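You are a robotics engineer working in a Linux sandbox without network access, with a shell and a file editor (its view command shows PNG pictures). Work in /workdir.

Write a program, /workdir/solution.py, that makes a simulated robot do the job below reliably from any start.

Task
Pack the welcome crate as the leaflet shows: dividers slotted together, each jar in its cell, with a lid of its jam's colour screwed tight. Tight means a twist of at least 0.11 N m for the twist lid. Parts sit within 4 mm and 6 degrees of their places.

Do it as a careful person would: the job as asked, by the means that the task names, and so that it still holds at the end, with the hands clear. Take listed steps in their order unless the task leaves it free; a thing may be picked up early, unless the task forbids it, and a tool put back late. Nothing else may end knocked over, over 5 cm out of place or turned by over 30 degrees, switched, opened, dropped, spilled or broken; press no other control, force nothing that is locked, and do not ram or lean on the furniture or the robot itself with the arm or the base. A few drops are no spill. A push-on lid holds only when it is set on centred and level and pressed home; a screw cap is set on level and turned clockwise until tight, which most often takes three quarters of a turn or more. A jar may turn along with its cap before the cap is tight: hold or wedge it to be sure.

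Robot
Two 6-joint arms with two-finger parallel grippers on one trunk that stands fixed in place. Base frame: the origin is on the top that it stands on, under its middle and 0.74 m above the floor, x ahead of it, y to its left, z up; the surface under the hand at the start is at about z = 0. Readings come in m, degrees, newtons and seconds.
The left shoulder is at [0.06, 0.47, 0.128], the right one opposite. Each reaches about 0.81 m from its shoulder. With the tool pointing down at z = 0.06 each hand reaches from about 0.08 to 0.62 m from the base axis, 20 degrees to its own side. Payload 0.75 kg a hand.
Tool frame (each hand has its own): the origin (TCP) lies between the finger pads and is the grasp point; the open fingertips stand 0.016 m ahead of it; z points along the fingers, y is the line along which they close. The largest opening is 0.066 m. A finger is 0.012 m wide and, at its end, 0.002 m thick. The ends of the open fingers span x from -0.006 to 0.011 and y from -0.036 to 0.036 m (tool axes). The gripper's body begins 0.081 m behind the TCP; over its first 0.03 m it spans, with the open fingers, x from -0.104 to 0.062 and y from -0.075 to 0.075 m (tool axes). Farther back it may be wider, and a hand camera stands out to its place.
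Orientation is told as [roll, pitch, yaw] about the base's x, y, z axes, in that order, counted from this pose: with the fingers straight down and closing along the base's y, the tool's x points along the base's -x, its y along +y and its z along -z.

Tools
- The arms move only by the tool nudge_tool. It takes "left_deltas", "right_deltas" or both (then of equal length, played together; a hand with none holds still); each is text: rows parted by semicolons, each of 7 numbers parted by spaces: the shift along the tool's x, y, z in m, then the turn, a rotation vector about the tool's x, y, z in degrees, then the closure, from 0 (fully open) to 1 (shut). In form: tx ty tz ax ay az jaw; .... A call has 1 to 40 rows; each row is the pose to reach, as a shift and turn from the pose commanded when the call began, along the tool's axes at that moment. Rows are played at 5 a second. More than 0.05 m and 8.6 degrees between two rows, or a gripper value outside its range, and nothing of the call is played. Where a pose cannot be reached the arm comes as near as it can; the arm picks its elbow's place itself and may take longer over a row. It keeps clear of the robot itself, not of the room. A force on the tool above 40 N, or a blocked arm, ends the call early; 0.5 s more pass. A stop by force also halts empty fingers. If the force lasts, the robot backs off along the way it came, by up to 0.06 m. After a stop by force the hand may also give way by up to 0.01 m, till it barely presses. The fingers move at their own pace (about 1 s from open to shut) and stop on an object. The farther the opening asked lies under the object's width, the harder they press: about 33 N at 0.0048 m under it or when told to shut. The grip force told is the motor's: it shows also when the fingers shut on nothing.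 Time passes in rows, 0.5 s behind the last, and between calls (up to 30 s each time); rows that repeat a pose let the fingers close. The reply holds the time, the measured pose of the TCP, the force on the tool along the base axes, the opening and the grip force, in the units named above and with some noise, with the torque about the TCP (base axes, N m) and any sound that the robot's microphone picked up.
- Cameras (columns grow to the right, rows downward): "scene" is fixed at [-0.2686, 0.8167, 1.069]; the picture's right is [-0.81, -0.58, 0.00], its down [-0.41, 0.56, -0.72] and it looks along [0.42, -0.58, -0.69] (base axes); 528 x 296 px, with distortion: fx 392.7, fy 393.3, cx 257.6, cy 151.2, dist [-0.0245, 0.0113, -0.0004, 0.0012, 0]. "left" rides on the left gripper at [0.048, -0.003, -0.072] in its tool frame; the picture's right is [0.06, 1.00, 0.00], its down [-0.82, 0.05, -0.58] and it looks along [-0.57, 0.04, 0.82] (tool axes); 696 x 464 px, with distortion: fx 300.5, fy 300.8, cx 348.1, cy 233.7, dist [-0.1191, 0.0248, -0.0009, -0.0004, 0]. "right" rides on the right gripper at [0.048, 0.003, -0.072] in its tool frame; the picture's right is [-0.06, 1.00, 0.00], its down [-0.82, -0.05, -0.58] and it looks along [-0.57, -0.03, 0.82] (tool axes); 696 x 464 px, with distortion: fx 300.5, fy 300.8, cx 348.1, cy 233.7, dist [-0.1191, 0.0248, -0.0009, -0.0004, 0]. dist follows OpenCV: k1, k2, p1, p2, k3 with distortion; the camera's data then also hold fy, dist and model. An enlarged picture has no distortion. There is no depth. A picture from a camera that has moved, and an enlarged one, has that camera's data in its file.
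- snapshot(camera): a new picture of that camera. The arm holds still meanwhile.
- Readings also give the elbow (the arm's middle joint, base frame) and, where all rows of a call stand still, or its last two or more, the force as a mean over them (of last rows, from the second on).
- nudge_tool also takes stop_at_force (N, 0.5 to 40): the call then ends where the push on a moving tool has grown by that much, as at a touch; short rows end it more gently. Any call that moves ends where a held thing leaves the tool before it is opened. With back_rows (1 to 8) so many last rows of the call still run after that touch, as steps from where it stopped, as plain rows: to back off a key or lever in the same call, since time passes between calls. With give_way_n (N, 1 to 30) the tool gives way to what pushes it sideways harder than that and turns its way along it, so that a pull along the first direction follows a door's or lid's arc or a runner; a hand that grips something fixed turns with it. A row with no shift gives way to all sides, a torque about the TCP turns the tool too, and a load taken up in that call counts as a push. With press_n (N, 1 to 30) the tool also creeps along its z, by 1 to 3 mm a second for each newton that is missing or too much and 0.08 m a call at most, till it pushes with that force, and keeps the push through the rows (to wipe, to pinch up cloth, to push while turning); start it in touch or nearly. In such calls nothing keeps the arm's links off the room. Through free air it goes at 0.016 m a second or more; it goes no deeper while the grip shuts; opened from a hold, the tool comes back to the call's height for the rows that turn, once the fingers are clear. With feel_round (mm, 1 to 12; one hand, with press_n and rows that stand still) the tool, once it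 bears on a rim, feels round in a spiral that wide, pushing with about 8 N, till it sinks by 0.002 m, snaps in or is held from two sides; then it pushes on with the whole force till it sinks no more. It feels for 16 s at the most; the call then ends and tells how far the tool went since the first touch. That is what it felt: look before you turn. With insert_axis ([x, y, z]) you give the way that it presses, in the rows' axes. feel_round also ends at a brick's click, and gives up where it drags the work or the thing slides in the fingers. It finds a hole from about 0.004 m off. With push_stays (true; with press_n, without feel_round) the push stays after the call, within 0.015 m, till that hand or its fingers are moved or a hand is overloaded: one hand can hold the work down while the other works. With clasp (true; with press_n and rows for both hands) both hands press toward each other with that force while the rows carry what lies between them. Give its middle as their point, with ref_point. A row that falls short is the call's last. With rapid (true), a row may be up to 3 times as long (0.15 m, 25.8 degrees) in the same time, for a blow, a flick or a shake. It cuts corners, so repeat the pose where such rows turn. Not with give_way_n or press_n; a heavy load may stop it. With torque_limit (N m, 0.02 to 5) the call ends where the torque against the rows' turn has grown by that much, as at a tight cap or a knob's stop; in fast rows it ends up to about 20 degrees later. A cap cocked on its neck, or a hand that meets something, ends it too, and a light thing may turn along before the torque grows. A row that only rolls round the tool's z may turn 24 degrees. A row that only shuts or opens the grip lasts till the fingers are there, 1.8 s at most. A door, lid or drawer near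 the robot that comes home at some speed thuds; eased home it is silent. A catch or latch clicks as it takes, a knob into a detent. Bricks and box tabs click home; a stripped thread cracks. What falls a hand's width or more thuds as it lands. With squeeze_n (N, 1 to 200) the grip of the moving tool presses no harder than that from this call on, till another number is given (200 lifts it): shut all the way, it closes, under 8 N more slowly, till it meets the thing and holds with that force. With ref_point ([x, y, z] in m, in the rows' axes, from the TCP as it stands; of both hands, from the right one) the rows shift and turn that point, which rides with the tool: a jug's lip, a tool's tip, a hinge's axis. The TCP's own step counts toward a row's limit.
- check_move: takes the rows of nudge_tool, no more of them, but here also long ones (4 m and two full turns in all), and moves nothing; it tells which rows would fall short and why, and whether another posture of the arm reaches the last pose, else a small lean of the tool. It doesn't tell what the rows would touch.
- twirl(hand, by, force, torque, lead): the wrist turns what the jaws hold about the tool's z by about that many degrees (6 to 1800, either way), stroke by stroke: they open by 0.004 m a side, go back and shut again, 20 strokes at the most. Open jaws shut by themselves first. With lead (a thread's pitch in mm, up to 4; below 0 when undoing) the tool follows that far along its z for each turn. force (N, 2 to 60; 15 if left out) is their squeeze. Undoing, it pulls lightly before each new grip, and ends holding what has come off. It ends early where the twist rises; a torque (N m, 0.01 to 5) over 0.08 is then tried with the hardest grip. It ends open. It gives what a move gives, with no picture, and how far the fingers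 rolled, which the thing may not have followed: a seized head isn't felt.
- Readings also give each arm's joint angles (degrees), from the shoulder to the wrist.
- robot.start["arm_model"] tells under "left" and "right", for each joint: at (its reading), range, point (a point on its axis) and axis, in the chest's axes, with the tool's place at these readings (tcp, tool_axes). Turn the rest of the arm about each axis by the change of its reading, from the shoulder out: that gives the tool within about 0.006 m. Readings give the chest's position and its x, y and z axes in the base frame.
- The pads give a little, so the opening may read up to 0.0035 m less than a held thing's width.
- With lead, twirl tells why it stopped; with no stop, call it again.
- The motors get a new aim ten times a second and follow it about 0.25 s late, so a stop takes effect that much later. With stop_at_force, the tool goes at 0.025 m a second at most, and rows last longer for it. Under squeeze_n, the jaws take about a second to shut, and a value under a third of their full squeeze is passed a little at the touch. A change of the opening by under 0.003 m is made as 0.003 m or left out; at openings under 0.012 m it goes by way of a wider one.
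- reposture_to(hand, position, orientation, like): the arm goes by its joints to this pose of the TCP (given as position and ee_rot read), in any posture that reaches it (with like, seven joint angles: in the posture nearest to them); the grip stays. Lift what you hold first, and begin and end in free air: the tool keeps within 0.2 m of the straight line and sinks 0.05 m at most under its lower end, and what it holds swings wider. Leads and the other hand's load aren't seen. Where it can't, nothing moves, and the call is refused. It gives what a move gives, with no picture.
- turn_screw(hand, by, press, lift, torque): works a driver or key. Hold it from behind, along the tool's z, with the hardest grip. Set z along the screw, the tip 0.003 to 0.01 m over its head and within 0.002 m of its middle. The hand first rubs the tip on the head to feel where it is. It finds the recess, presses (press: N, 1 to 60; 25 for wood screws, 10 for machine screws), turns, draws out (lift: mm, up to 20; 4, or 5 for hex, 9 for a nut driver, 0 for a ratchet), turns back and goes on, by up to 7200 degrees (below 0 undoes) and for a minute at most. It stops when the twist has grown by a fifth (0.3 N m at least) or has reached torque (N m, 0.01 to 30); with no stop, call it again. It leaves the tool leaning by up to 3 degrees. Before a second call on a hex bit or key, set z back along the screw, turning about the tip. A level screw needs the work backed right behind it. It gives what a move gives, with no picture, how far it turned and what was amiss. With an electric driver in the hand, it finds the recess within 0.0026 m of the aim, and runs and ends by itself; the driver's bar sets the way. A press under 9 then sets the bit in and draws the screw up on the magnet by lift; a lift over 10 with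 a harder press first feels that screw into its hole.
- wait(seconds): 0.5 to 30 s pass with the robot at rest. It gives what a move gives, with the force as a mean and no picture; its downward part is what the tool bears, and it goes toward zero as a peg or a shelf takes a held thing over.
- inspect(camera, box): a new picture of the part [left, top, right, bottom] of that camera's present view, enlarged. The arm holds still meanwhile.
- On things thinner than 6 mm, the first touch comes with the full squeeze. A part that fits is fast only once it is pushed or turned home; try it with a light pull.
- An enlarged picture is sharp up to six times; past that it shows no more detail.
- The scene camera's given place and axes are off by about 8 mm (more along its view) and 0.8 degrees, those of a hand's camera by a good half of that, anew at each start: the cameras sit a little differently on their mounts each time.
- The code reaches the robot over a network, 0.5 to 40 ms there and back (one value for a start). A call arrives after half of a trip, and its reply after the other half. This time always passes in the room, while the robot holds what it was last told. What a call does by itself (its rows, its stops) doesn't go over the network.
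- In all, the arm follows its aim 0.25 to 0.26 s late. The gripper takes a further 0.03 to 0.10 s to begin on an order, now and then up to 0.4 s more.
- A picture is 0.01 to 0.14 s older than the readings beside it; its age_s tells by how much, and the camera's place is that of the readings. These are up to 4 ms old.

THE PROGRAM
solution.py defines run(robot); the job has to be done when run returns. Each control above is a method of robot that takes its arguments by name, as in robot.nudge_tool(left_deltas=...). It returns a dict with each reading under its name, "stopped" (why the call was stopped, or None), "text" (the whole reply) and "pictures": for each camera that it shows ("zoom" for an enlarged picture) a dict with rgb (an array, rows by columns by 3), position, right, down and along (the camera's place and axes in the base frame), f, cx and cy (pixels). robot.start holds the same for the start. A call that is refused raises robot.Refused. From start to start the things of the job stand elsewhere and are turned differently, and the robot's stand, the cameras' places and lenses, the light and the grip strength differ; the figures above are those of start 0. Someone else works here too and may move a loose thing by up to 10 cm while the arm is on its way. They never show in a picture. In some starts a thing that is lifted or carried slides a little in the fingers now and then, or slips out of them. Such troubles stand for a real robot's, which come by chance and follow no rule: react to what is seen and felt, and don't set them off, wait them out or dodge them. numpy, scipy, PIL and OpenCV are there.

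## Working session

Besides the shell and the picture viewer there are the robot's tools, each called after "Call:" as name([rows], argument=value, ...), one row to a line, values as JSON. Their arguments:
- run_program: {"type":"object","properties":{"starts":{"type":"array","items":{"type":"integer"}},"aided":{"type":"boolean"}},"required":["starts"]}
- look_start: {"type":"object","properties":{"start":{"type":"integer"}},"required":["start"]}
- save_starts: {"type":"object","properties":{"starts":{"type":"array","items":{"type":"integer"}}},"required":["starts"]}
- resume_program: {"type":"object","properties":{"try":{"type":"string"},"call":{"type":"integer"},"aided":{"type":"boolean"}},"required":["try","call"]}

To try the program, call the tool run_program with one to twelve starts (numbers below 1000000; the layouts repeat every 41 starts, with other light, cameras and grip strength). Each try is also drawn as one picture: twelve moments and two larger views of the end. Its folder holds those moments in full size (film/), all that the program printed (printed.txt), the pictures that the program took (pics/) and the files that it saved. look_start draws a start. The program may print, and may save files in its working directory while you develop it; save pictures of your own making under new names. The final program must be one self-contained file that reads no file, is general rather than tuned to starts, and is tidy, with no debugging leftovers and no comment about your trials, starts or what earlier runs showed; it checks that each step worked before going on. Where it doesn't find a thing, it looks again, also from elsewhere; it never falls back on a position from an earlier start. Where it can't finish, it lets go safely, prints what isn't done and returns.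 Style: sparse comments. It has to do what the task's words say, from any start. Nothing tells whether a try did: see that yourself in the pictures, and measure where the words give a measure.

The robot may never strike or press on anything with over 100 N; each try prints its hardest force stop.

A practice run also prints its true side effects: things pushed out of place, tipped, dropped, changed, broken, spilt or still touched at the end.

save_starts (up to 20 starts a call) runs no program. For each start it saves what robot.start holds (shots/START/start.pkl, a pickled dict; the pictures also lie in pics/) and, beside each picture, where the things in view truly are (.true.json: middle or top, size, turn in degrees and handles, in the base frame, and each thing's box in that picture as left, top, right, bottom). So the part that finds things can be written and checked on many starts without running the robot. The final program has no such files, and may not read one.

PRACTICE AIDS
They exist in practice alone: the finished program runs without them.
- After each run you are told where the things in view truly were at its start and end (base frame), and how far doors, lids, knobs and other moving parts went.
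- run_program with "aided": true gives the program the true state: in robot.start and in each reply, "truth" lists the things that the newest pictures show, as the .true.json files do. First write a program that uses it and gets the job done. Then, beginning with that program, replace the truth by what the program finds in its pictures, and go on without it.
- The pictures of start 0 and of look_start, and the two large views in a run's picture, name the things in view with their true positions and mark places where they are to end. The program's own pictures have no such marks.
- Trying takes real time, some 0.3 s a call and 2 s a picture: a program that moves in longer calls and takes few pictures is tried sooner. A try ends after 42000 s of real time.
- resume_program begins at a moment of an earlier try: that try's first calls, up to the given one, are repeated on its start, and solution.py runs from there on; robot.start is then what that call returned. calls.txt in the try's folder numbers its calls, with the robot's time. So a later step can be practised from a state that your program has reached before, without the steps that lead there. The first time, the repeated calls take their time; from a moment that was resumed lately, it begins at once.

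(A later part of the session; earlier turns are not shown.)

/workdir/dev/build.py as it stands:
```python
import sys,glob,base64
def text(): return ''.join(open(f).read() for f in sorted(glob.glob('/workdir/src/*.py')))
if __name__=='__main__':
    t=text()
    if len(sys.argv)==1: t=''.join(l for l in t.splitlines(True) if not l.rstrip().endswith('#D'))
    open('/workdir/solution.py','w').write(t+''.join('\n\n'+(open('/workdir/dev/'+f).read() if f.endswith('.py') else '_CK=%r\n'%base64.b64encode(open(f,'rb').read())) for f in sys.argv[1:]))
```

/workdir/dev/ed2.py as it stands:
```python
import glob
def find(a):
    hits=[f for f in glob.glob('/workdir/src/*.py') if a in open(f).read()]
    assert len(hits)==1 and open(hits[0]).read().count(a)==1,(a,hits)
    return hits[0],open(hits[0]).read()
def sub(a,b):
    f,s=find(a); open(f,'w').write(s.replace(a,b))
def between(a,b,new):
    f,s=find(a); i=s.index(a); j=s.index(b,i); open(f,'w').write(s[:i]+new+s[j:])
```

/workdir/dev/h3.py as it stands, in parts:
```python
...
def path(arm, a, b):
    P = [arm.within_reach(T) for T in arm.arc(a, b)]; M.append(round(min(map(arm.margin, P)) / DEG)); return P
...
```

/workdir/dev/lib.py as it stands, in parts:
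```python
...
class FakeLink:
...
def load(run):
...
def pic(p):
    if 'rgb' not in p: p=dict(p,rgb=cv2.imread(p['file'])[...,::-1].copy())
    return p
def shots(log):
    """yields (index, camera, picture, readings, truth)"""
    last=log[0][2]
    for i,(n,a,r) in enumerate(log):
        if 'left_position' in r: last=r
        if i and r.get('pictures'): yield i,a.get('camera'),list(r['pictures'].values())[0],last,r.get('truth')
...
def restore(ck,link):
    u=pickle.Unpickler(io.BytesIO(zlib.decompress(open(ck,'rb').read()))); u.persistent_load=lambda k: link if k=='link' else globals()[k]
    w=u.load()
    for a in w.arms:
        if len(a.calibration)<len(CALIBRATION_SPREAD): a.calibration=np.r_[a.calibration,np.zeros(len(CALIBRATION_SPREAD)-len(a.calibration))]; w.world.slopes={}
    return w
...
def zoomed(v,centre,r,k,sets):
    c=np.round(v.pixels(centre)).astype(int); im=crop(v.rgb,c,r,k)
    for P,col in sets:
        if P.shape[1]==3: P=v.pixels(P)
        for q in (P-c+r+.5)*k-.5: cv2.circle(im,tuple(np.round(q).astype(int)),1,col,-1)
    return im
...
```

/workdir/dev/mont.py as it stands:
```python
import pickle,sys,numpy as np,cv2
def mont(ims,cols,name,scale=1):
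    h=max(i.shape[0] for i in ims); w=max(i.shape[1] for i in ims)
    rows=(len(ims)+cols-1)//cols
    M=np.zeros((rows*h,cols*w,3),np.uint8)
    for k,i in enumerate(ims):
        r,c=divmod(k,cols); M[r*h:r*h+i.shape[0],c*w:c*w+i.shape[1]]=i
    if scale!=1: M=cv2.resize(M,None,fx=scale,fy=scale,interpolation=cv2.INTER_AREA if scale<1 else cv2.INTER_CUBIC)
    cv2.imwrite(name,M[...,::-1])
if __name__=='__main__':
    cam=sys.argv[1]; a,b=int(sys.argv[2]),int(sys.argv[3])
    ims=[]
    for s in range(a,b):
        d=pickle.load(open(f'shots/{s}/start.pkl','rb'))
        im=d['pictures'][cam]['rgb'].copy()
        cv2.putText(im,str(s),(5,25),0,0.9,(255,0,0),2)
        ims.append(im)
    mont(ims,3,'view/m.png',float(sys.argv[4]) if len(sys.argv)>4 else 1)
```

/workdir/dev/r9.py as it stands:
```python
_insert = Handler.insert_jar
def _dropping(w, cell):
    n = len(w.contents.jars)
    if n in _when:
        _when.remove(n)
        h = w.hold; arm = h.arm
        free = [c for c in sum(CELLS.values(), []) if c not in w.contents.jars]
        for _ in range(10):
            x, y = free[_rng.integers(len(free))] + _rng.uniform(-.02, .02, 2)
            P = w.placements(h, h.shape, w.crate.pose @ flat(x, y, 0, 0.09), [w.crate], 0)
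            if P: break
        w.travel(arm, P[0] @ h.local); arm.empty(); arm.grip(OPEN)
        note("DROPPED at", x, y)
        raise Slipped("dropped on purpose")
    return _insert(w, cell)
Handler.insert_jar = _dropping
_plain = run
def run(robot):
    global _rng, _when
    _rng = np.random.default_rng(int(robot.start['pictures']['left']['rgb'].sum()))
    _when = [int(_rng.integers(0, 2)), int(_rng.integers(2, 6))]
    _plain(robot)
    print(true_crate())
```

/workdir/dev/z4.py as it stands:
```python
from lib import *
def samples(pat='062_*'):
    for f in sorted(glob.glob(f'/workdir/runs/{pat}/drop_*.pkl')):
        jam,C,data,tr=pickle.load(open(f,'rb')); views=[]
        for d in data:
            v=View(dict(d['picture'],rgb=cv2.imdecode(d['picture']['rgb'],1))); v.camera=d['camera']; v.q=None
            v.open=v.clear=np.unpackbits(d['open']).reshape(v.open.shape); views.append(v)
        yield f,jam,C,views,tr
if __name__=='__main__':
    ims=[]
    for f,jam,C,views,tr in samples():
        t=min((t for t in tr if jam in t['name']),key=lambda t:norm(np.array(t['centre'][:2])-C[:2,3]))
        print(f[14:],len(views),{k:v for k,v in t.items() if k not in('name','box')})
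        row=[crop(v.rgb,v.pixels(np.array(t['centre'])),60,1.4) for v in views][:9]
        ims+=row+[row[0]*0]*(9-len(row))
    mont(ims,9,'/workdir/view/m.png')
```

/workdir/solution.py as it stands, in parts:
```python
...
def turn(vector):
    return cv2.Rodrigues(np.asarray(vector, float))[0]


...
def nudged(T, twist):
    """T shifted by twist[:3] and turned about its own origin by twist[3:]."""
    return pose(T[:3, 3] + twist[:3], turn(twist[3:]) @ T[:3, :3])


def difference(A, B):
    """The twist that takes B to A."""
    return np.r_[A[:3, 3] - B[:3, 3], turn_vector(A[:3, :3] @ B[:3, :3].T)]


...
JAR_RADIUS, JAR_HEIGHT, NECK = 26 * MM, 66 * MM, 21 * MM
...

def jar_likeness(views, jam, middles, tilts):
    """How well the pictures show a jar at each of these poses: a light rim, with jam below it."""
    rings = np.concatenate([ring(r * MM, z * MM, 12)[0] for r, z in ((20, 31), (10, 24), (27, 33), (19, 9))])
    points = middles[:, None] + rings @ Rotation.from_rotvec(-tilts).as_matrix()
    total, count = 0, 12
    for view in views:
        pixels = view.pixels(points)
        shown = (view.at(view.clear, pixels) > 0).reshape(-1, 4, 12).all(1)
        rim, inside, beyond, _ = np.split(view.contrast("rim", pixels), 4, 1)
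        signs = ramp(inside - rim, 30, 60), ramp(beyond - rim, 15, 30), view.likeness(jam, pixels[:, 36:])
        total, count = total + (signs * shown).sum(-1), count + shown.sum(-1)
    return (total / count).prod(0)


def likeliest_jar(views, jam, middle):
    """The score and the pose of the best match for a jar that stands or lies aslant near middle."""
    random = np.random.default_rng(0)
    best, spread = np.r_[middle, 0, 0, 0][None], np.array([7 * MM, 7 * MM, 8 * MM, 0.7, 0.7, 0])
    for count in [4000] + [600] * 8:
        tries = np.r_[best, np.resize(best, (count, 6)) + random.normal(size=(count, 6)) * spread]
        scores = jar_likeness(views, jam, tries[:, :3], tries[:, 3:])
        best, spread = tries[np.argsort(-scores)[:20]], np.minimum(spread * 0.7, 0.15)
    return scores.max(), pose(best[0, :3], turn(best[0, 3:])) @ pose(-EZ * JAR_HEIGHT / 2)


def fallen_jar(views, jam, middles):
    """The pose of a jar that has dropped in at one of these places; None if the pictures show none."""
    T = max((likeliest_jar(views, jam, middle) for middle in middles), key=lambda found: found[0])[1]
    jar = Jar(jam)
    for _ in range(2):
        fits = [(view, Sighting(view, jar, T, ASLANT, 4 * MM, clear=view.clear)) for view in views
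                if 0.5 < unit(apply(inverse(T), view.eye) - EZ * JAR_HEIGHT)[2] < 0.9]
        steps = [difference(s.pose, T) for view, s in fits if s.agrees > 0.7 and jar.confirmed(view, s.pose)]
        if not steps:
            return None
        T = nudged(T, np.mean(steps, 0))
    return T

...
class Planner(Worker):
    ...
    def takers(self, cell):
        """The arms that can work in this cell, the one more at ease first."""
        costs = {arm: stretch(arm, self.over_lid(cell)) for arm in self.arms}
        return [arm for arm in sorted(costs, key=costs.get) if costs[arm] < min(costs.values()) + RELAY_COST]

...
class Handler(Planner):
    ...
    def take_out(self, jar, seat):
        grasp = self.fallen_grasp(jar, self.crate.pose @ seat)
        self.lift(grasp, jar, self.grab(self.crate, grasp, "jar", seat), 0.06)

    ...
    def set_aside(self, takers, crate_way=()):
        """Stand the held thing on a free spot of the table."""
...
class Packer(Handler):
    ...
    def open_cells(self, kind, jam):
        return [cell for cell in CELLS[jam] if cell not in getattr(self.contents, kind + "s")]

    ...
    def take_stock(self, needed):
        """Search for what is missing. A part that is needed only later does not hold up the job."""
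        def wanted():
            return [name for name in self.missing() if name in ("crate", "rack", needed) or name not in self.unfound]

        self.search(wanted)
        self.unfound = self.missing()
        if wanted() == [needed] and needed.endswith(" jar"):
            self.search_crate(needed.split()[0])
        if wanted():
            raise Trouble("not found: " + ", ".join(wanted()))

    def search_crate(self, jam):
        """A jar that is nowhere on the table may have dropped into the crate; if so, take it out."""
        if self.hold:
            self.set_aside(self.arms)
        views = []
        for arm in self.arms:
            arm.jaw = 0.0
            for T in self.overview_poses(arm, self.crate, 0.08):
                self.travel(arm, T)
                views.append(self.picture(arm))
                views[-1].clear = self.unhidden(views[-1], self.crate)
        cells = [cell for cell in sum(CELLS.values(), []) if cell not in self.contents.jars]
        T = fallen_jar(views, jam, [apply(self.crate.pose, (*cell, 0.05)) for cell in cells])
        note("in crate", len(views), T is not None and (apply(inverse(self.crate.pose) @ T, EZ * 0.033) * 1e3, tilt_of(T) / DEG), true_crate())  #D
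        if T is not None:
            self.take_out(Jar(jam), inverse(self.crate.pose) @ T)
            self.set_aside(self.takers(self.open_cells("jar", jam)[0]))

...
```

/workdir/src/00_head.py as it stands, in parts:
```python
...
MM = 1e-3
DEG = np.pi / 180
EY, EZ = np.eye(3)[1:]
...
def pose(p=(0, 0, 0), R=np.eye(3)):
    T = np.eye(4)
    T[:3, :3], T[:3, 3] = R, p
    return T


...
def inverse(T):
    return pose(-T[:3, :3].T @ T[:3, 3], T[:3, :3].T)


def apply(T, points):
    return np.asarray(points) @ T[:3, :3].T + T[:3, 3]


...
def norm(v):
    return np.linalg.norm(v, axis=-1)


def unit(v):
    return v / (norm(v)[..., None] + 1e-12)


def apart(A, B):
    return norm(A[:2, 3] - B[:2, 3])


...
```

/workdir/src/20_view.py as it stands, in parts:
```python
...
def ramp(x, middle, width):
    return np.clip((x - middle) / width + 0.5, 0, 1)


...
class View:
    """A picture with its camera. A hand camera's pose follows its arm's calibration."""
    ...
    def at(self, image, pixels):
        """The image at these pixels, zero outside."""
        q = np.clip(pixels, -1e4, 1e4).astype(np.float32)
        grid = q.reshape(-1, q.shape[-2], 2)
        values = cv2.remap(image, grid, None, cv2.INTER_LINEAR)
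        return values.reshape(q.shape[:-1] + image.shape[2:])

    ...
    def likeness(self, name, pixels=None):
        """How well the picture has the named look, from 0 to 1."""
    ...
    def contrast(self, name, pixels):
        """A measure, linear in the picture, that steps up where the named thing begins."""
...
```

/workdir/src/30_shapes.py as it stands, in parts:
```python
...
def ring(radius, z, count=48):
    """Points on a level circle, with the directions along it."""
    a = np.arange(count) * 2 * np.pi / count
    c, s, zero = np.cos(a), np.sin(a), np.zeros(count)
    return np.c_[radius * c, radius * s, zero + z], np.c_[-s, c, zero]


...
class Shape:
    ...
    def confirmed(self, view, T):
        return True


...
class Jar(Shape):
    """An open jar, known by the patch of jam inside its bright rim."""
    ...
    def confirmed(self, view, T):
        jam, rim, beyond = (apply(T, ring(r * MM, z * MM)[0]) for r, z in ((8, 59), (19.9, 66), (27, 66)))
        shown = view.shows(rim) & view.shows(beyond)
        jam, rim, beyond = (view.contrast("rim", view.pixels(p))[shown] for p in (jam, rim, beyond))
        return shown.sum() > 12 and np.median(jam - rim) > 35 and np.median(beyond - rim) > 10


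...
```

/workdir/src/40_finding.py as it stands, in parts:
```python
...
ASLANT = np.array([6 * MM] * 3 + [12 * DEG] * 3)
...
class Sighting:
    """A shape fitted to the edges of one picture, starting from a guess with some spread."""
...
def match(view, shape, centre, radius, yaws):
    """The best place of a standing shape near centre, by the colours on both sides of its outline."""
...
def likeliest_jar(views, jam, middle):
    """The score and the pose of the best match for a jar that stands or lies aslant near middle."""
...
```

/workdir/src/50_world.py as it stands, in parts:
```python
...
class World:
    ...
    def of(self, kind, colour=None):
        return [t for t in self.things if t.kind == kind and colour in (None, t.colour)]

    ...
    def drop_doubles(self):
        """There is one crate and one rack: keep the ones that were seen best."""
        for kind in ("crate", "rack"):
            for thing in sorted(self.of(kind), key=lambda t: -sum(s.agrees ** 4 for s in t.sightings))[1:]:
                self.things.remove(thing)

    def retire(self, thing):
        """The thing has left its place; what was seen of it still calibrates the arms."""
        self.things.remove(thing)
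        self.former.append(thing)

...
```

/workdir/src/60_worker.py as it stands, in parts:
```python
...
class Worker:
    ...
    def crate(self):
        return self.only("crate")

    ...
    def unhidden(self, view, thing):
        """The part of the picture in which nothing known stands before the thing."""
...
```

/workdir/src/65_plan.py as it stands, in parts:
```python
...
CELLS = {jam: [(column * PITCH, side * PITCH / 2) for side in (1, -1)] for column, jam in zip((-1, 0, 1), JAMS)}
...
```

View /workdir/view/m.png

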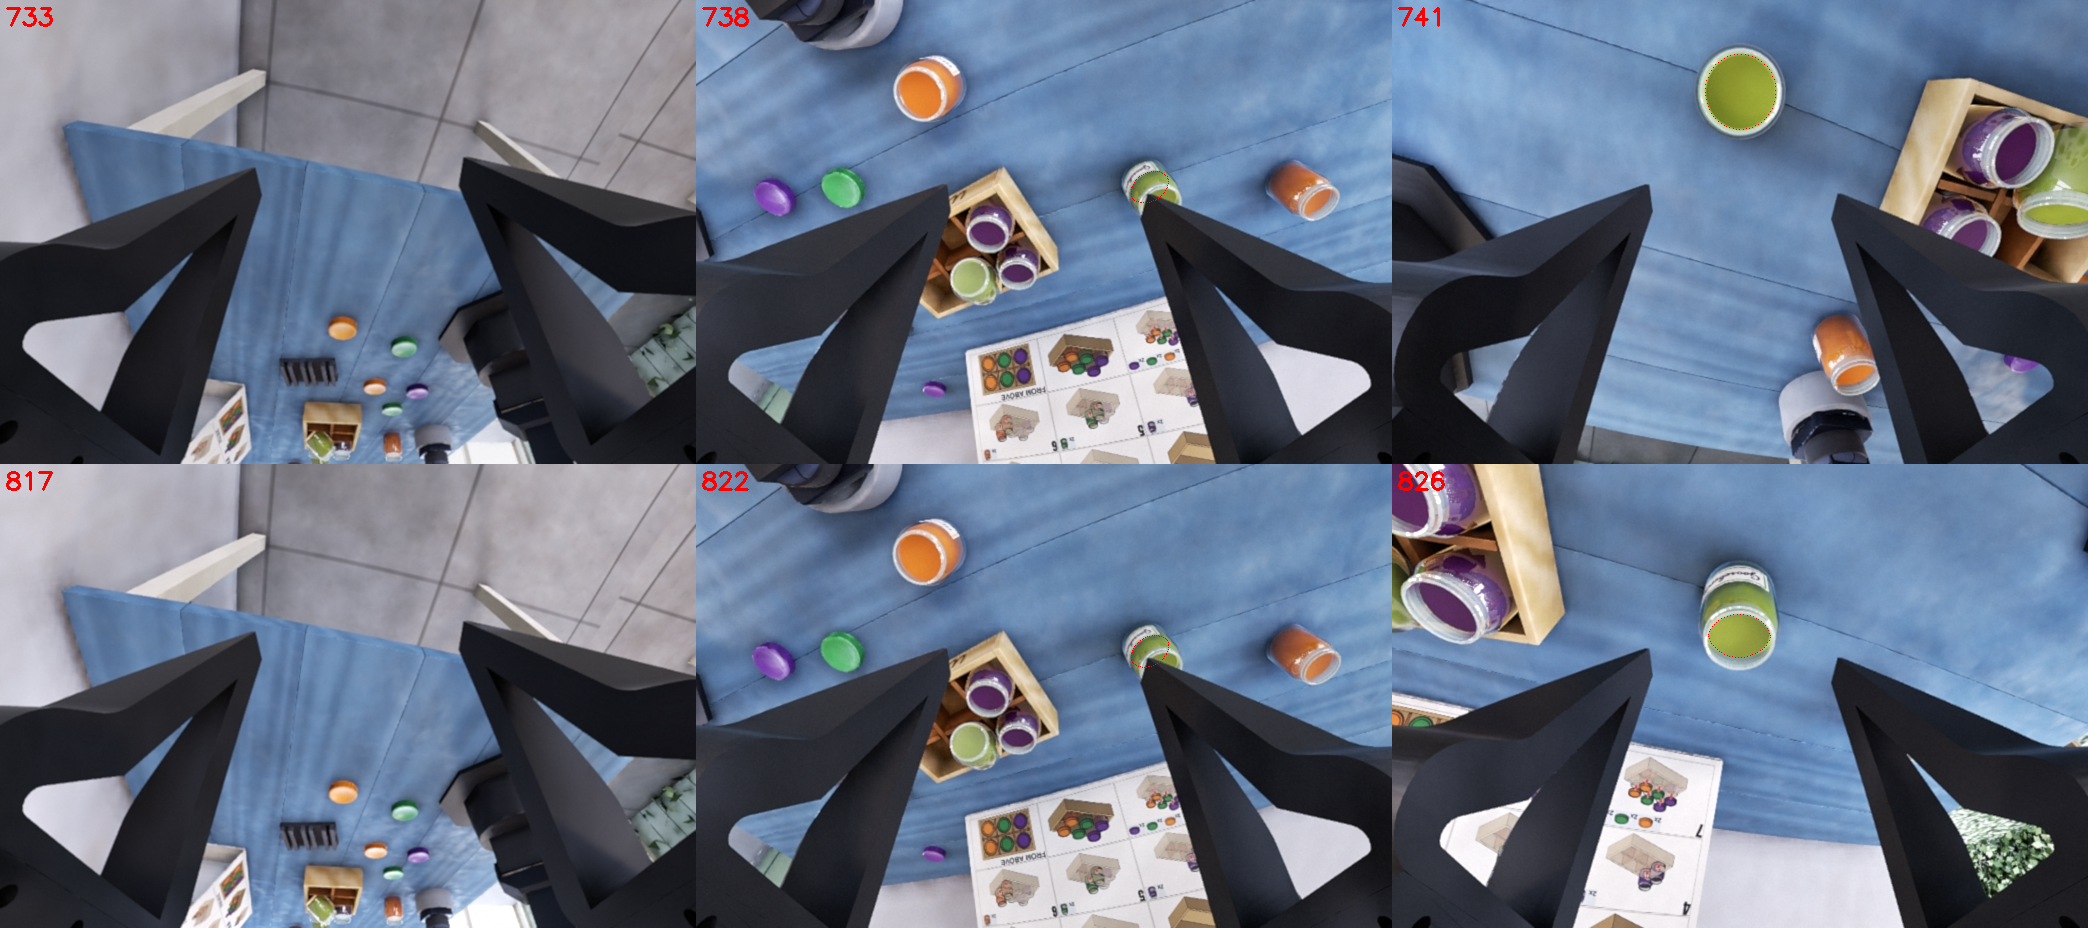

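```bash
cd /workdir; python - <<'EOF'
import sys; sys.path.insert(0,'dev')
from ed2 import *
between("    def drop_doubles(self):","    def retire(self",'''    def drop_doubles(self):
        """There is one crate, one rack and one jar in a place: keep the ones that were seen best."""
        for kind, span in (("crate", np.inf), ("rack", np.inf), ("jar", 0.045)):
            ranked = sorted(self.of(kind), key=lambda t: -sum(s.agrees ** 4 for s in t.sightings))
            for k, thing in enumerate(ranked):
                if any(apart(thing.pose, t.pose) < span for t in ranked[:k] if t in self.things):
                    self.things.remove(thing)

''')
EOF
cd dev; cat > z9.py <<'EOF'
from lib import *
import re
def cases(pat):
    for run in sorted(glob.glob('/workdir/runs/'+pat)):
        log=load(run); link=FakeLink(log[0][2]); jam=None
        cks=sorted(int(os.path.basename(f)[2:-3]) for f in glob.glob(run+'/*.ck'))
        S=list(shots(log))
        for l in open(run+'/notes.txt'):
            m=re.match(r'\[\d+\] ===== (\w+) jar',l)
            if m: jam=m[1]
            m=re.match(r'\[(\d+)\] in crate (\d+)',l)
            if not m: continue
            i,n=int(m[1]),int(m[2]); w=restore(run+'/ck%d.ck'%max(c for c in cks if c<=i),link); views=[]
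            for j,c,p,last,tr in [s for s in S if s[0]<=i][-n:]:
                link.last=last; v=View(pic(p),[a for a in w.arms if a.name==c][0]); v.full=v.clear; v.clear=w.unhidden(v,w.crate); views.append(v)
            C=w.crate.pose; c=[x for x in tr if x['name'].endswith('crate')][0]
            J=[(np.array(t['centre'])-np.r_[c['centre'][:2],0]+C[:3,3],t['tilt']) for t in tr if jam in t['name'] and 'jar' in t['name']]
            J=[j for j in J if norm(j[0][:2]-C[:2,3])<.11 and all(norm(apply(C,(*q,.039))-j[0])>.01 for q in w.contents.jars)]
            yield os.path.basename(run),i,w,jam,views,J[0]
if __name__=='__main__':
    ims=[]
    for run,i,w,jam,views,(tc,tilt) in cases('063_*'):
        if (run,i) not in (('063_start228',452),('063_start46',640),('063_start46',767)): continue
        C=w.crate.pose; cells=[c for c in sum(CELLS.values(),[]) if c not in w.contents.jars]
        R=sorted((likeliest_jar(views,jam,apply(C,(*c,.05))) for c in cells),key=lambda r:-r[0]); T=R[0][1]
        print(run,i,np.array([r[0] for r in R]),(apply(T,EZ*.033)-tc)*1e3,np.arccos(T[2,2])/DEG,tilt)
        row=[]
        for v in views:
            s=Sighting(v,Jar(jam),T,ASLANT,4*MM,clear=v.clear)
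            print('   cos %.2f agr %.2f seen %.2f'%(unit(apply(inverse(T),v.eye)-EZ*.066)[2],s.agrees,s.seen),Jar(jam).confirmed(v,s.pose),(apply(s.pose,EZ*.033)-tc)*1e3,'%.0f'%(np.arccos(s.pose[2,2])/DEG))
            v.rgb=(v.rgb*(.6+.4*(v.clear>0))[...,None]).astype(np.uint8)
            row.append(zoomed(v,tc,70,1.7,[(apply(T,ring(.02,.064,24)[0]),(255,0,0))]))
        ims+=row+[row[0]*0]*(8-len(row))
    mont(ims,8,'/workdir/view/m.png')
EOF
python z9.py
```

```text
063_start228 452 [0.17 0.09 0.05 0.01 0.  ] [ -2.15   0.22 -18.92] 110.15688940756708 50
   cos -0.54 agr 0.50 seen 1.00 False [ -4.26  -0.47 -20.72] 112
   cos -0.01 agr 0.00 seen 0.00 False [ -2.15   0.22 -18.92] 110
   cos -0.49 agr 0.47 seen 0.62 False [ -4.33   1.17 -21.93] 119
   cos -0.80 agr 0.53 seen 0.98 False [  1.09   3.96 -12.88] 110
   cos -0.57 agr 0.00 seen 0.02 False [ -2.15   0.22 -18.92] 110
   cos -0.01 agr 0.00 seen 0.00 False [ -2.15   0.22 -18.92] 110
   cos -0.54 agr 0.52 seen 1.00 False [ -3.28  -1.49 -16.85] 115
   cos -0.91 agr 0.32 seen 1.00 False [ -2.69   8.46 -17.19] 110
063_start46 640 [0.18 0.07 0.06] [ 0.55  2.01 -7.21] 38.63732786668368 48
   cos 0.93 agr 1.00 seen 0.85 True [ 1.27 -0.17 -4.95] 44
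   cos 0.38 agr 0.49 seen 1.00 False [-1.1   3.95 -7.77] 38
   cos 0.18 agr 0.00 seen 0.00 False [ 0.55  2.01 -7.21] 39
   cos 0.73 agr 0.65 seen 1.00 True [ 0.27  2.12 -6.56] 40
   cos 0.08 agr 0.00 seen 0.00 True [ 0.55  2.01 -7.21] 39
   cos 0.48 agr 0.56 seen 1.00 False [ 1.75  2.54 -3.87] 36
   cos 0.36 agr 0.68 seen 1.00 False [-1.61  6.75 -7.47] 37
063_start46 767 [0.18 0.08 0.08] [ 4.76 -1.59 -6.88] 40.95911139220755 48
   cos 0.95 agr 1.00 seen 0.79 True [ 3.7   0.32 -2.95] 44
   cos 0.43 agr 0.54 seen 1.00 False [ 3.58  0.39 -8.5 ] 41
   cos 0.20 agr 0.00 seen 0.00 False [ 4.76 -1.59 -6.88] 41
   cos 0.68 agr 0.67 seen 1.00 True [ 0.33  1.42 -3.31] 41
   cos 0.06 agr 0.00 seen 0.00 True [ 4.76 -1.59 -6.88] 41
   cos 0.41 agr 0.63 seen 1.00 False [ 7.06 -1.22 -9.18] 42
   cos 0.41 agr 0.52 seen 1.00 False [ 4.18 -0.16 -8.27] 43
```

View /workdir/view/m.png

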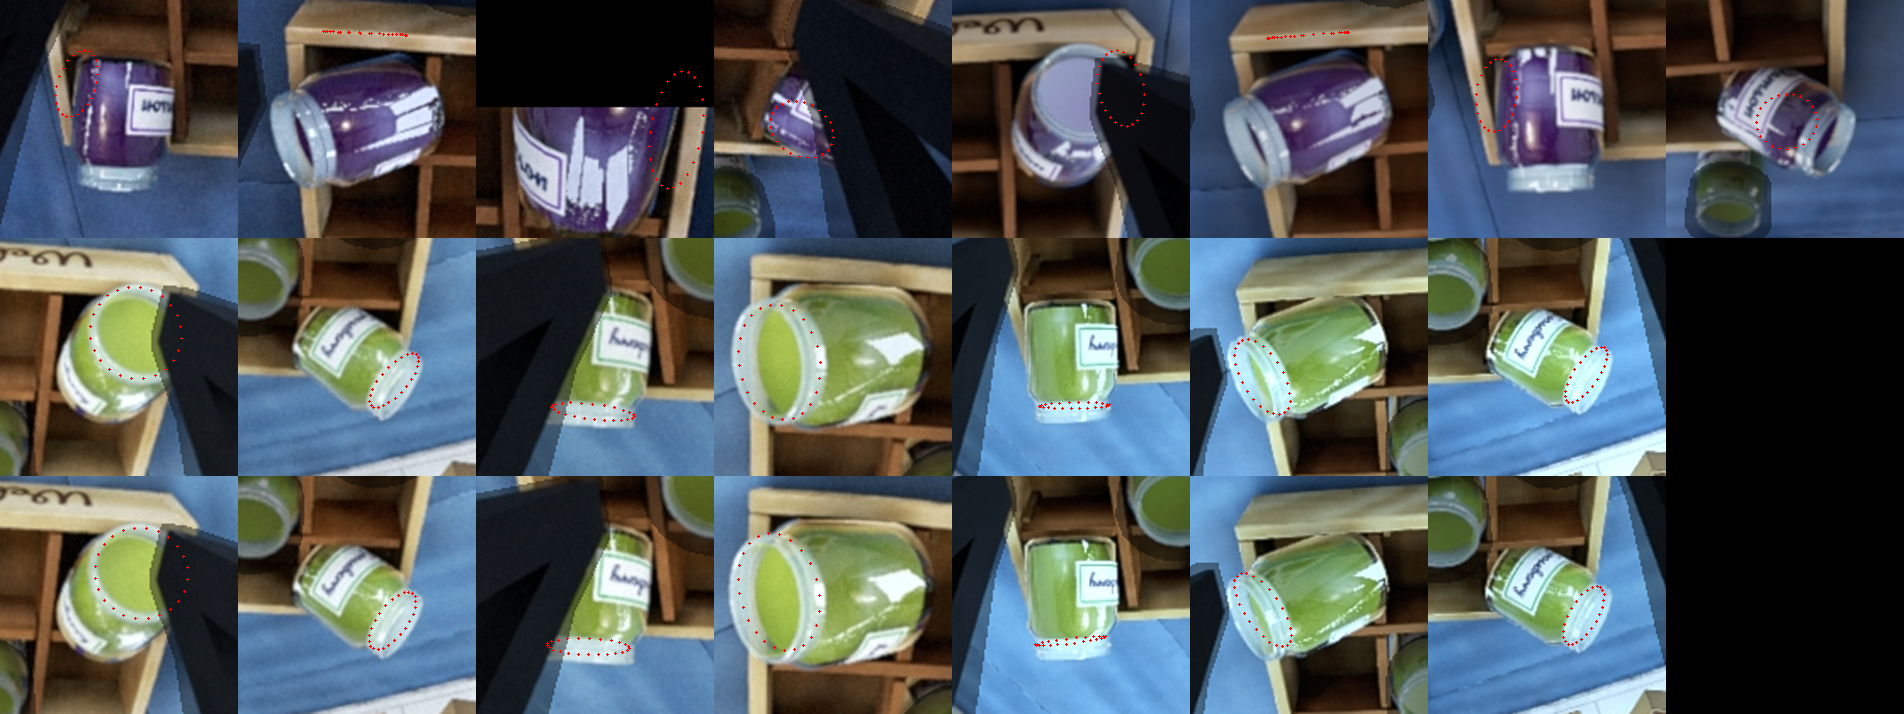

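```bash
cd /workdir/dev; grep -n "def contrast" -A22 ../src/20_view.py; grep -n "def likeness" -A26 ../src/20_view.py; cat > z10.py <<'EOF'
from z9 import *
import z4
def allcases():
    for f,jam,C,views,tr in z4.samples():
        t=min((t for t in tr if jam in t['name']),key=lambda t:norm(np.array(t['centre'][:2])-C[:2,3]))
        c=[x for x in tr if x['name'].endswith('crate')][0]; tc=np.array(t['centre'])-np.r_[c['centre'][:2],0]+C[:3,3]
        yield f[23:26]+jam[:3],jam,views[1:],[apply(C,(*c,.055)) for c in sum(CELLS.values(),[])],tc,t['tilt']
    for run,i,w,jam,views,(tc,tilt) in cases('063_*'):
        if '228' in run and i>600: continue
        yield run[9:]+'_%d'%i,jam,views,[apply(w.crate.pose,(*c,.055)) for c in sum(CELLS.values(),[]) if c not in w.contents.jars],tc,tilt
def make(kind):
    def like(views, jam, middles, tilts):
        rings = np.concatenate([ring(r * MM, z * MM, 12)[0] for r, z in RINGS[kind]])
        points = middles[:, None] + rings @ Rotation.from_rotvec(-tilts).as_matrix()
        total, count = 0, 12
        for view in views:
            pixels = view.pixels(points)
            shown = (view.at(view.clear, pixels) > 0).reshape(-1, 4, 12).all(1)
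            rim, inside, beyond, _ = np.split(view.contrast("rim", pixels), 4, 1)
            a,b,c = ramp(inside - rim, 30, 60), ramp(beyond - rim, 15, 30), view.likeness(jam, pixels[:, 36:])
            g=view.likeness("glass", pixels[:, :12])
            signs = {0:(a,b,c),1:(a*g,b,c),2:(a*g,b*g,c),3:(a*g,b,c)}[kind]
            total, count = total + (signs * shown).sum(-1), count + shown.sum(-1)
        return (total / count).prod(0)*(norm(tilts)<65*DEG)
    return like
RINGS={0:((20, 31), (10, 24), (27, 33), (19, 9)),1:((20, 31), (10, 24), (27, 33), (19, 9)),2:((20, 31), (6, 17), (25, 36), (20, 7)),3:((20, 31), (6, 17), (26, 35), (20, 3))}
if __name__=='__main__':
  import lib
  for name,jam,views,mids,tc,tilt in allcases():
    o='%-9s t%2d'%(name,tilt)
    for k in RINGS:
        lib.jar_likeness=make(k)
        R=sorted((lib.likeliest_jar(views,jam,m) for m in mids),key=lambda r:-r[0]); T=R[0][1]
        other=max([r[0] for r in R if norm(apply(r[1],EZ*.064)-apply(T,EZ*.064))>.015],default=0)
        o+=' | %.2f/%.2f e%4.1f dt%4.0f'%(R[0][0],other,norm(apply(T,EZ*.033)-tc)*1e3,np.arccos(T[2,2])/DEG-tilt)
    print(o,flush=True)
EOF
python z10.py
```

```text
124:    def contrast(self, name, pixels):
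125-        """A measure, linear in the picture, that steps up where the named thing begins."""
126-        rgb = self.at(self.smooth, pixels)
127-        if name == "rim":
128-            return -rgb.min(-1)
129-        if name in MIXES:
130-            return rgb @ MIXES[name]
131-        table, colour = unit(np.array(COLOURS["table"][4])), np.array(COLOURS[name][4])
132-        return rgb @ unit(colour - table * (colour @ table))
112:    def likeness(self, name, pixels=None):
113-        """How well the picture has the named look, from 0 to 1."""
114-        hsv = self.hsv if pixels is None else self.at(self.hsv, pixels)
115-        hue, saturation, value = np.moveaxis(hsv, -1, 0)
116-        if name == "glass":
117-            return ramp(-saturation, -0.36, 0.2) * ramp(value, 0.3, 0.15)
118-        if name.startswith("not "):
119-            return 1 - self.likeness(name[4:], pixels)
120-        low, high, least, darkest, _ = COLOURS[name]
121-        return (ramp(hue, low, 6) * ramp(-hue, -high, 6) * ramp(saturation, least, 0.12)
122-                * ramp(value, darkest, 0.08))
123-
124-    def contrast(self, name, pixels):
125-        """A measure, linear in the picture, that steps up where the named thing begins."""
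126-        rgb = self.at(self.smooth, pixels)
127-        if name == "rim":
128-            return -rgb.min(-1)
129-        if name in MIXES:
130-            return rgb @ MIXES[name]
131-        table, colour = unit(np.array(COLOURS["table"][4])), np.array(COLOURS[name][4])
132-        return rgb @ unit(colour - table * (colour @ table))
213dam    t49 | 0.27/0.15 e 5.7 dt -12 | 0.27/0.15 e 5.5 dt -11 | 0.28/0.16 e 5.1 dt  -6 | 0.25/0.17 e 4.5 dt  -5
213mar    t53 | 0.16/0.08 e 2.0 dt  -3 | 0.16/0.08 e 1.7 dt  -3 | 0.13/0.08 e 1.6 dt  -3 | 0.11/0.08 e 1.6 dt  -4
219dam    t52 | 0.20/0.12 e 7.4 dt  -9 | 0.20/0.12 e 7.2 dt  -9 | 0.18/0.12 e 3.6 dt  -8 | 0.19/0.11 e 6.9 dt -14
219mar    t54 | 0.21/0.15 e 9.0 dt -12 | 0.21/0.13 e 8.7 dt -12 | 0.29/0.15 e 5.3 dt  -7 | 0.30/0.15 e 4.1 dt  -3
221dam    t 0 | 0.43/0.07 e 2.8 dt   4 | 0.43/0.01 e 2.8 dt   4 | 0.30/0.04 e 2.1 dt   3 | 0.33/0.05 e 1.0 dt   2
221goo    t44 | 0.25/0.09 e 5.7 dt -11 | 0.25/0.05 e 6.0 dt -11 | 0.29/0.05 e 6.7 dt  -4 | 0.30/0.05 e 5.1 dt  -3
46/dam    t52 | 0.15/0.05 e 6.7 dt -15 | 0.14/0.05 e 7.5 dt -17 | 0.13/0.06 e 6.4 dt -18 | 0.10/0.04 e 6.7 dt -21
46/goo    t51 | 0.17/0.12 e 9.2 dt -13 | 0.17/0.10 e 9.2 dt -13 | 0.18/0.09 e 6.2 dt  -3 | 0.19/0.09 e 6.0 dt  -0
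554dam    t58 | 0.15/0.05 e 5.6 dt -10 | 0.14/0.07 e 5.3 dt -10 | 0.16/0.06 e 4.3 dt  -8 | 0.15/0.06 e 7.1 dt -12
213_402   t 0 | 0.51/0.02 e 2.5 dt   4 | 0.51/0.07 e 2.8 dt   6 | 0.42/0.10 e 1.8 dt   4 | 0.46/0.09 e 1.6 dt   2
213_702   t47 | 0.29/0.09 e 6.5 dt -11 | 0.29/0.09 e 6.5 dt -11 | 0.33/0.12 e 5.5 dt -10 | 0.37/0.12 e 4.6 dt  -8
219_418   t 0 | 0.44/0.09 e 5.4 dt   8 | 0.43/0.07 e 5.1 dt   7 | 0.37/0.07 e 5.4 dt  10 | 0.38/0.07 e 3.0 dt   6
219_579   t 0 | 0.42/0.10 e 5.1 dt   7 | 0.42/0.11 e 5.0 dt   7 | 0.36/0.06 e 6.3 dt  11 | 0.36/0.06 e 3.4 dt   5
228_452   t50 | 0.13/0.08 e14.9 dt   8 | 0.12/0.08 e 9.5 dt -11 | 0.18/0.09 e 4.8 dt   7 | 0.18/0.10 e 6.0 dt  -6
228_583   t50 | 0.13/0.06 e 6.8 dt  -8 | 0.12/0.08 e 6.9 dt  -8 | 0.18/0.07 e 5.5 dt  -5 | 0.18/0.08 e 5.8 dt  -7
230_445   t 0 | 0.31/0.02 e 2.0 dt   3 | 0.31/0.02 e 2.8 dt   4 | 0.20/0.03 e10.8 dt  18 | 0.23/0.03 e 2.5 dt   7
230_729   t52 | 0.17/0.07 e 6.1 dt   0 | 0.17/0.04 e 6.5 dt   5 | 0.23/0.06 e 3.8 dt   2 | 0.21/0.09 e 4.0 dt   2
46_640    t48 | 0.18/0.05 e 7.3 dt  -9 | 0.18/0.08 e 7.3 dt  -9 | 0.24/0.06 e 2.5 dt   2 | 0.21/0.06 e 1.3 dt   2
46_767    t48 | 0.18/0.09 e 7.9 dt  -5 | 0.18/0.08 e 7.6 dt  -4 | 0.24/0.05 e 2.6 dt   3 | 0.21/0.06 e 3.3 dt   0
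554_533   t49 | 0.16/0.07 e 6.8 dt -10 | 0.15/0.06 e 7.1 dt -10 | 0.17/0.06 e 3.7 dt  -2 | 0.15/0.05 e 9.1 dt -14
554_790   t53 | 0.23/0.15 e 4.9 dt -10 | 0.22/0.12 e 4.4 dt  -9 | 0.22/0.10 e 2.7 dt   2 | 0.24/0.03 e 4.9 dt -11
```

```bash
cd /workdir; python - <<'EOF'
import sys; sys.path.insert(0,'dev')
from ed2 import *
f,s=find("def jar_likeness("); s=s[:s.index("def jar_likeness(")]+'''def jar_likeness(views, jam, middles, tilts):
    """How well the pictures show a jar at each of these poses: a light rim, with jam below it."""
    rings = np.concatenate([ring(r * MM, z * MM, 12)[0] for r, z in ((20, 31), (6, 17), (25, 36), (20, 7))])
    points = middles[:, None] + rings @ Rotation.from_rotvec(-tilts).as_matrix()
    total, count = 0, 12
    for view in views:
        pixels = view.pixels(points)
        shown = (view.at(view.clear, pixels) > 0).reshape(-1, 4, 12).all(1)
        rim, inside, beyond, _ = np.split(view.contrast("rim", pixels), 4, 1)
        glass, filled = view.likeness("glass", pixels[:, :12]), view.likeness(jam, pixels[:, -12:])
        signs = np.array([glass * ramp(inside - rim, 30, 60), glass * ramp(beyond - rim, 15, 30), filled])
        total, count = total + (signs * shown).sum(-1), count + shown.sum(-1)
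    return (total / count).prod(0) * (norm(tilts) < 65 * DEG)


def likeliest_jar(views, jam, middle):
    """The score and the pose of the best match for a jar that stands or lies aslant near middle."""
    random = np.random.default_rng(0)
    best, spread = np.r_[middle, 0, 0, 0][None], np.array([7 * MM, 7 * MM, 9 * MM, 0.7, 0.7, 0])
    for count in [6000] + [600] * 8:
        tries = np.r_[best, np.resize(best, (count, 6)) + random.normal(size=(count, 6)) * spread]
        scores = jar_likeness(views, jam, tries[:, :3], tries[:, 3:])
        best, spread = tries[np.argsort(-scores)[:20]], np.minimum(spread * 0.7, 0.15)
    return scores.max(), pose(best[0, :3], turn(best[0, 3:])) @ pose(-EZ * JAR_HEIGHT / 2)


def fallen_jar(views, jar, middles):
    """The pose of a jar that has dropped in at one of these places; None if the pictures show none."""
    score, T = max((likeliest_jar(views, jar.colour, middle) for middle in middles), key=lambda found: found[0])
    for _ in range(2):
        fits = [(view, Sighting(view, jar, T, ASLANT, 4 * MM, clear=view.clear)) for view in views
                if 0.5 < unit(apply(inverse(T), view.eye) - EZ * JAR_HEIGHT)[2] < 0.9]
        steps = [difference(s.pose, T) for view, s in fits if s.agrees > 0.7 and jar.confirmed(view, s.pose)]
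        if steps:
            T = nudged(T, np.mean(steps, 0))
    return T if steps or score > 0.1 else None
'''
open(f,'w').write(s)
sub("    def search_crate(self, jam):","    def search_crate(self, jar):")
sub("self.search_crate(needed.split()[0])","self.search_crate(Jar(needed.split()[0]))")
sub("T = fallen_jar(views, jam, [apply(self.crate.pose, (*cell, 0.05)) for cell in cells])","T = fallen_jar(views, jar, [apply(self.crate.pose, (*cell, 0.055)) for cell in cells])")
sub('''self.take_out(Jar(jam), inverse(self.crate.pose) @ T)
            self.set_aside(self.takers(self.open_cells("jar", jam)[0]))''','''self.take_out(jar, inverse(self.crate.pose) @ T)
            self.set_aside(self.takers(self.open_cells("jar", jar.colour)[0]))''')
EOF
cd dev; cat > z11.py <<'EOF'
from z10 import *
for name,jam,views,mids,tc,tilt in allcases():
    T=fallen_jar(views,Jar(jam),mids)
    print(name,tilt,None if T is None else '%s dt %.0f'%((apply(T,EZ*.033)-tc)*1e3,np.arccos(T[2,2])/DEG-tilt))
EOF
python z11.py; cd ..; python dev/build.py r9.py trace.py && python -m py_compile solution.py && echo ok
```

```text
213dam 49 [ 0.71  0.73 -0.8 ] dt -1
213mar 53 [-1.93  0.4   4.55] dt -1
219dam 52 [ 0.82  0.94 -1.66] dt -2
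219mar 54 [ 1.97  0.92 -5.49] dt -7
221dam 0 [-0.21  0.15  1.2 ] dt 0
221goo 44 [-0.7   3.29 -2.76] dt -5
46/dam 52 [-0.26  0.54 -0.78] dt -1
46/goo 51 [0.16 0.72 3.44] dt -1
554dam 58 [ 0.66  2.45 -4.35] dt -9
213_402 0 [ 0.69  0.41 -0.34] dt 0
213_702 47 [ 0.78 -0.67 -3.12] dt -2
219_418 0 [ 0.52 -0.44 -0.6 ] dt 1
219_579 0 [-0.3   0.97  1.07] dt 1
228_452 50 [2.27 3.33 2.2 ] dt 7
228_583 50 [2.47 3.55 2.69] dt 7
230_445 0 [ 0.22 -0.13  0.2 ] dt 1
230_729 52 [ 1.14 -0.53  1.39] dt 1
46_640 48 [ 0.2  -0.23  2.51] dt 1
46_767 48 [ 0.36 -0.36  2.87] dt 1
554_533 49 [-0.87 -0.32  0.45] dt -1
554_790 53 [ 0.78  0.07 -2.48] dt -4
ok
```

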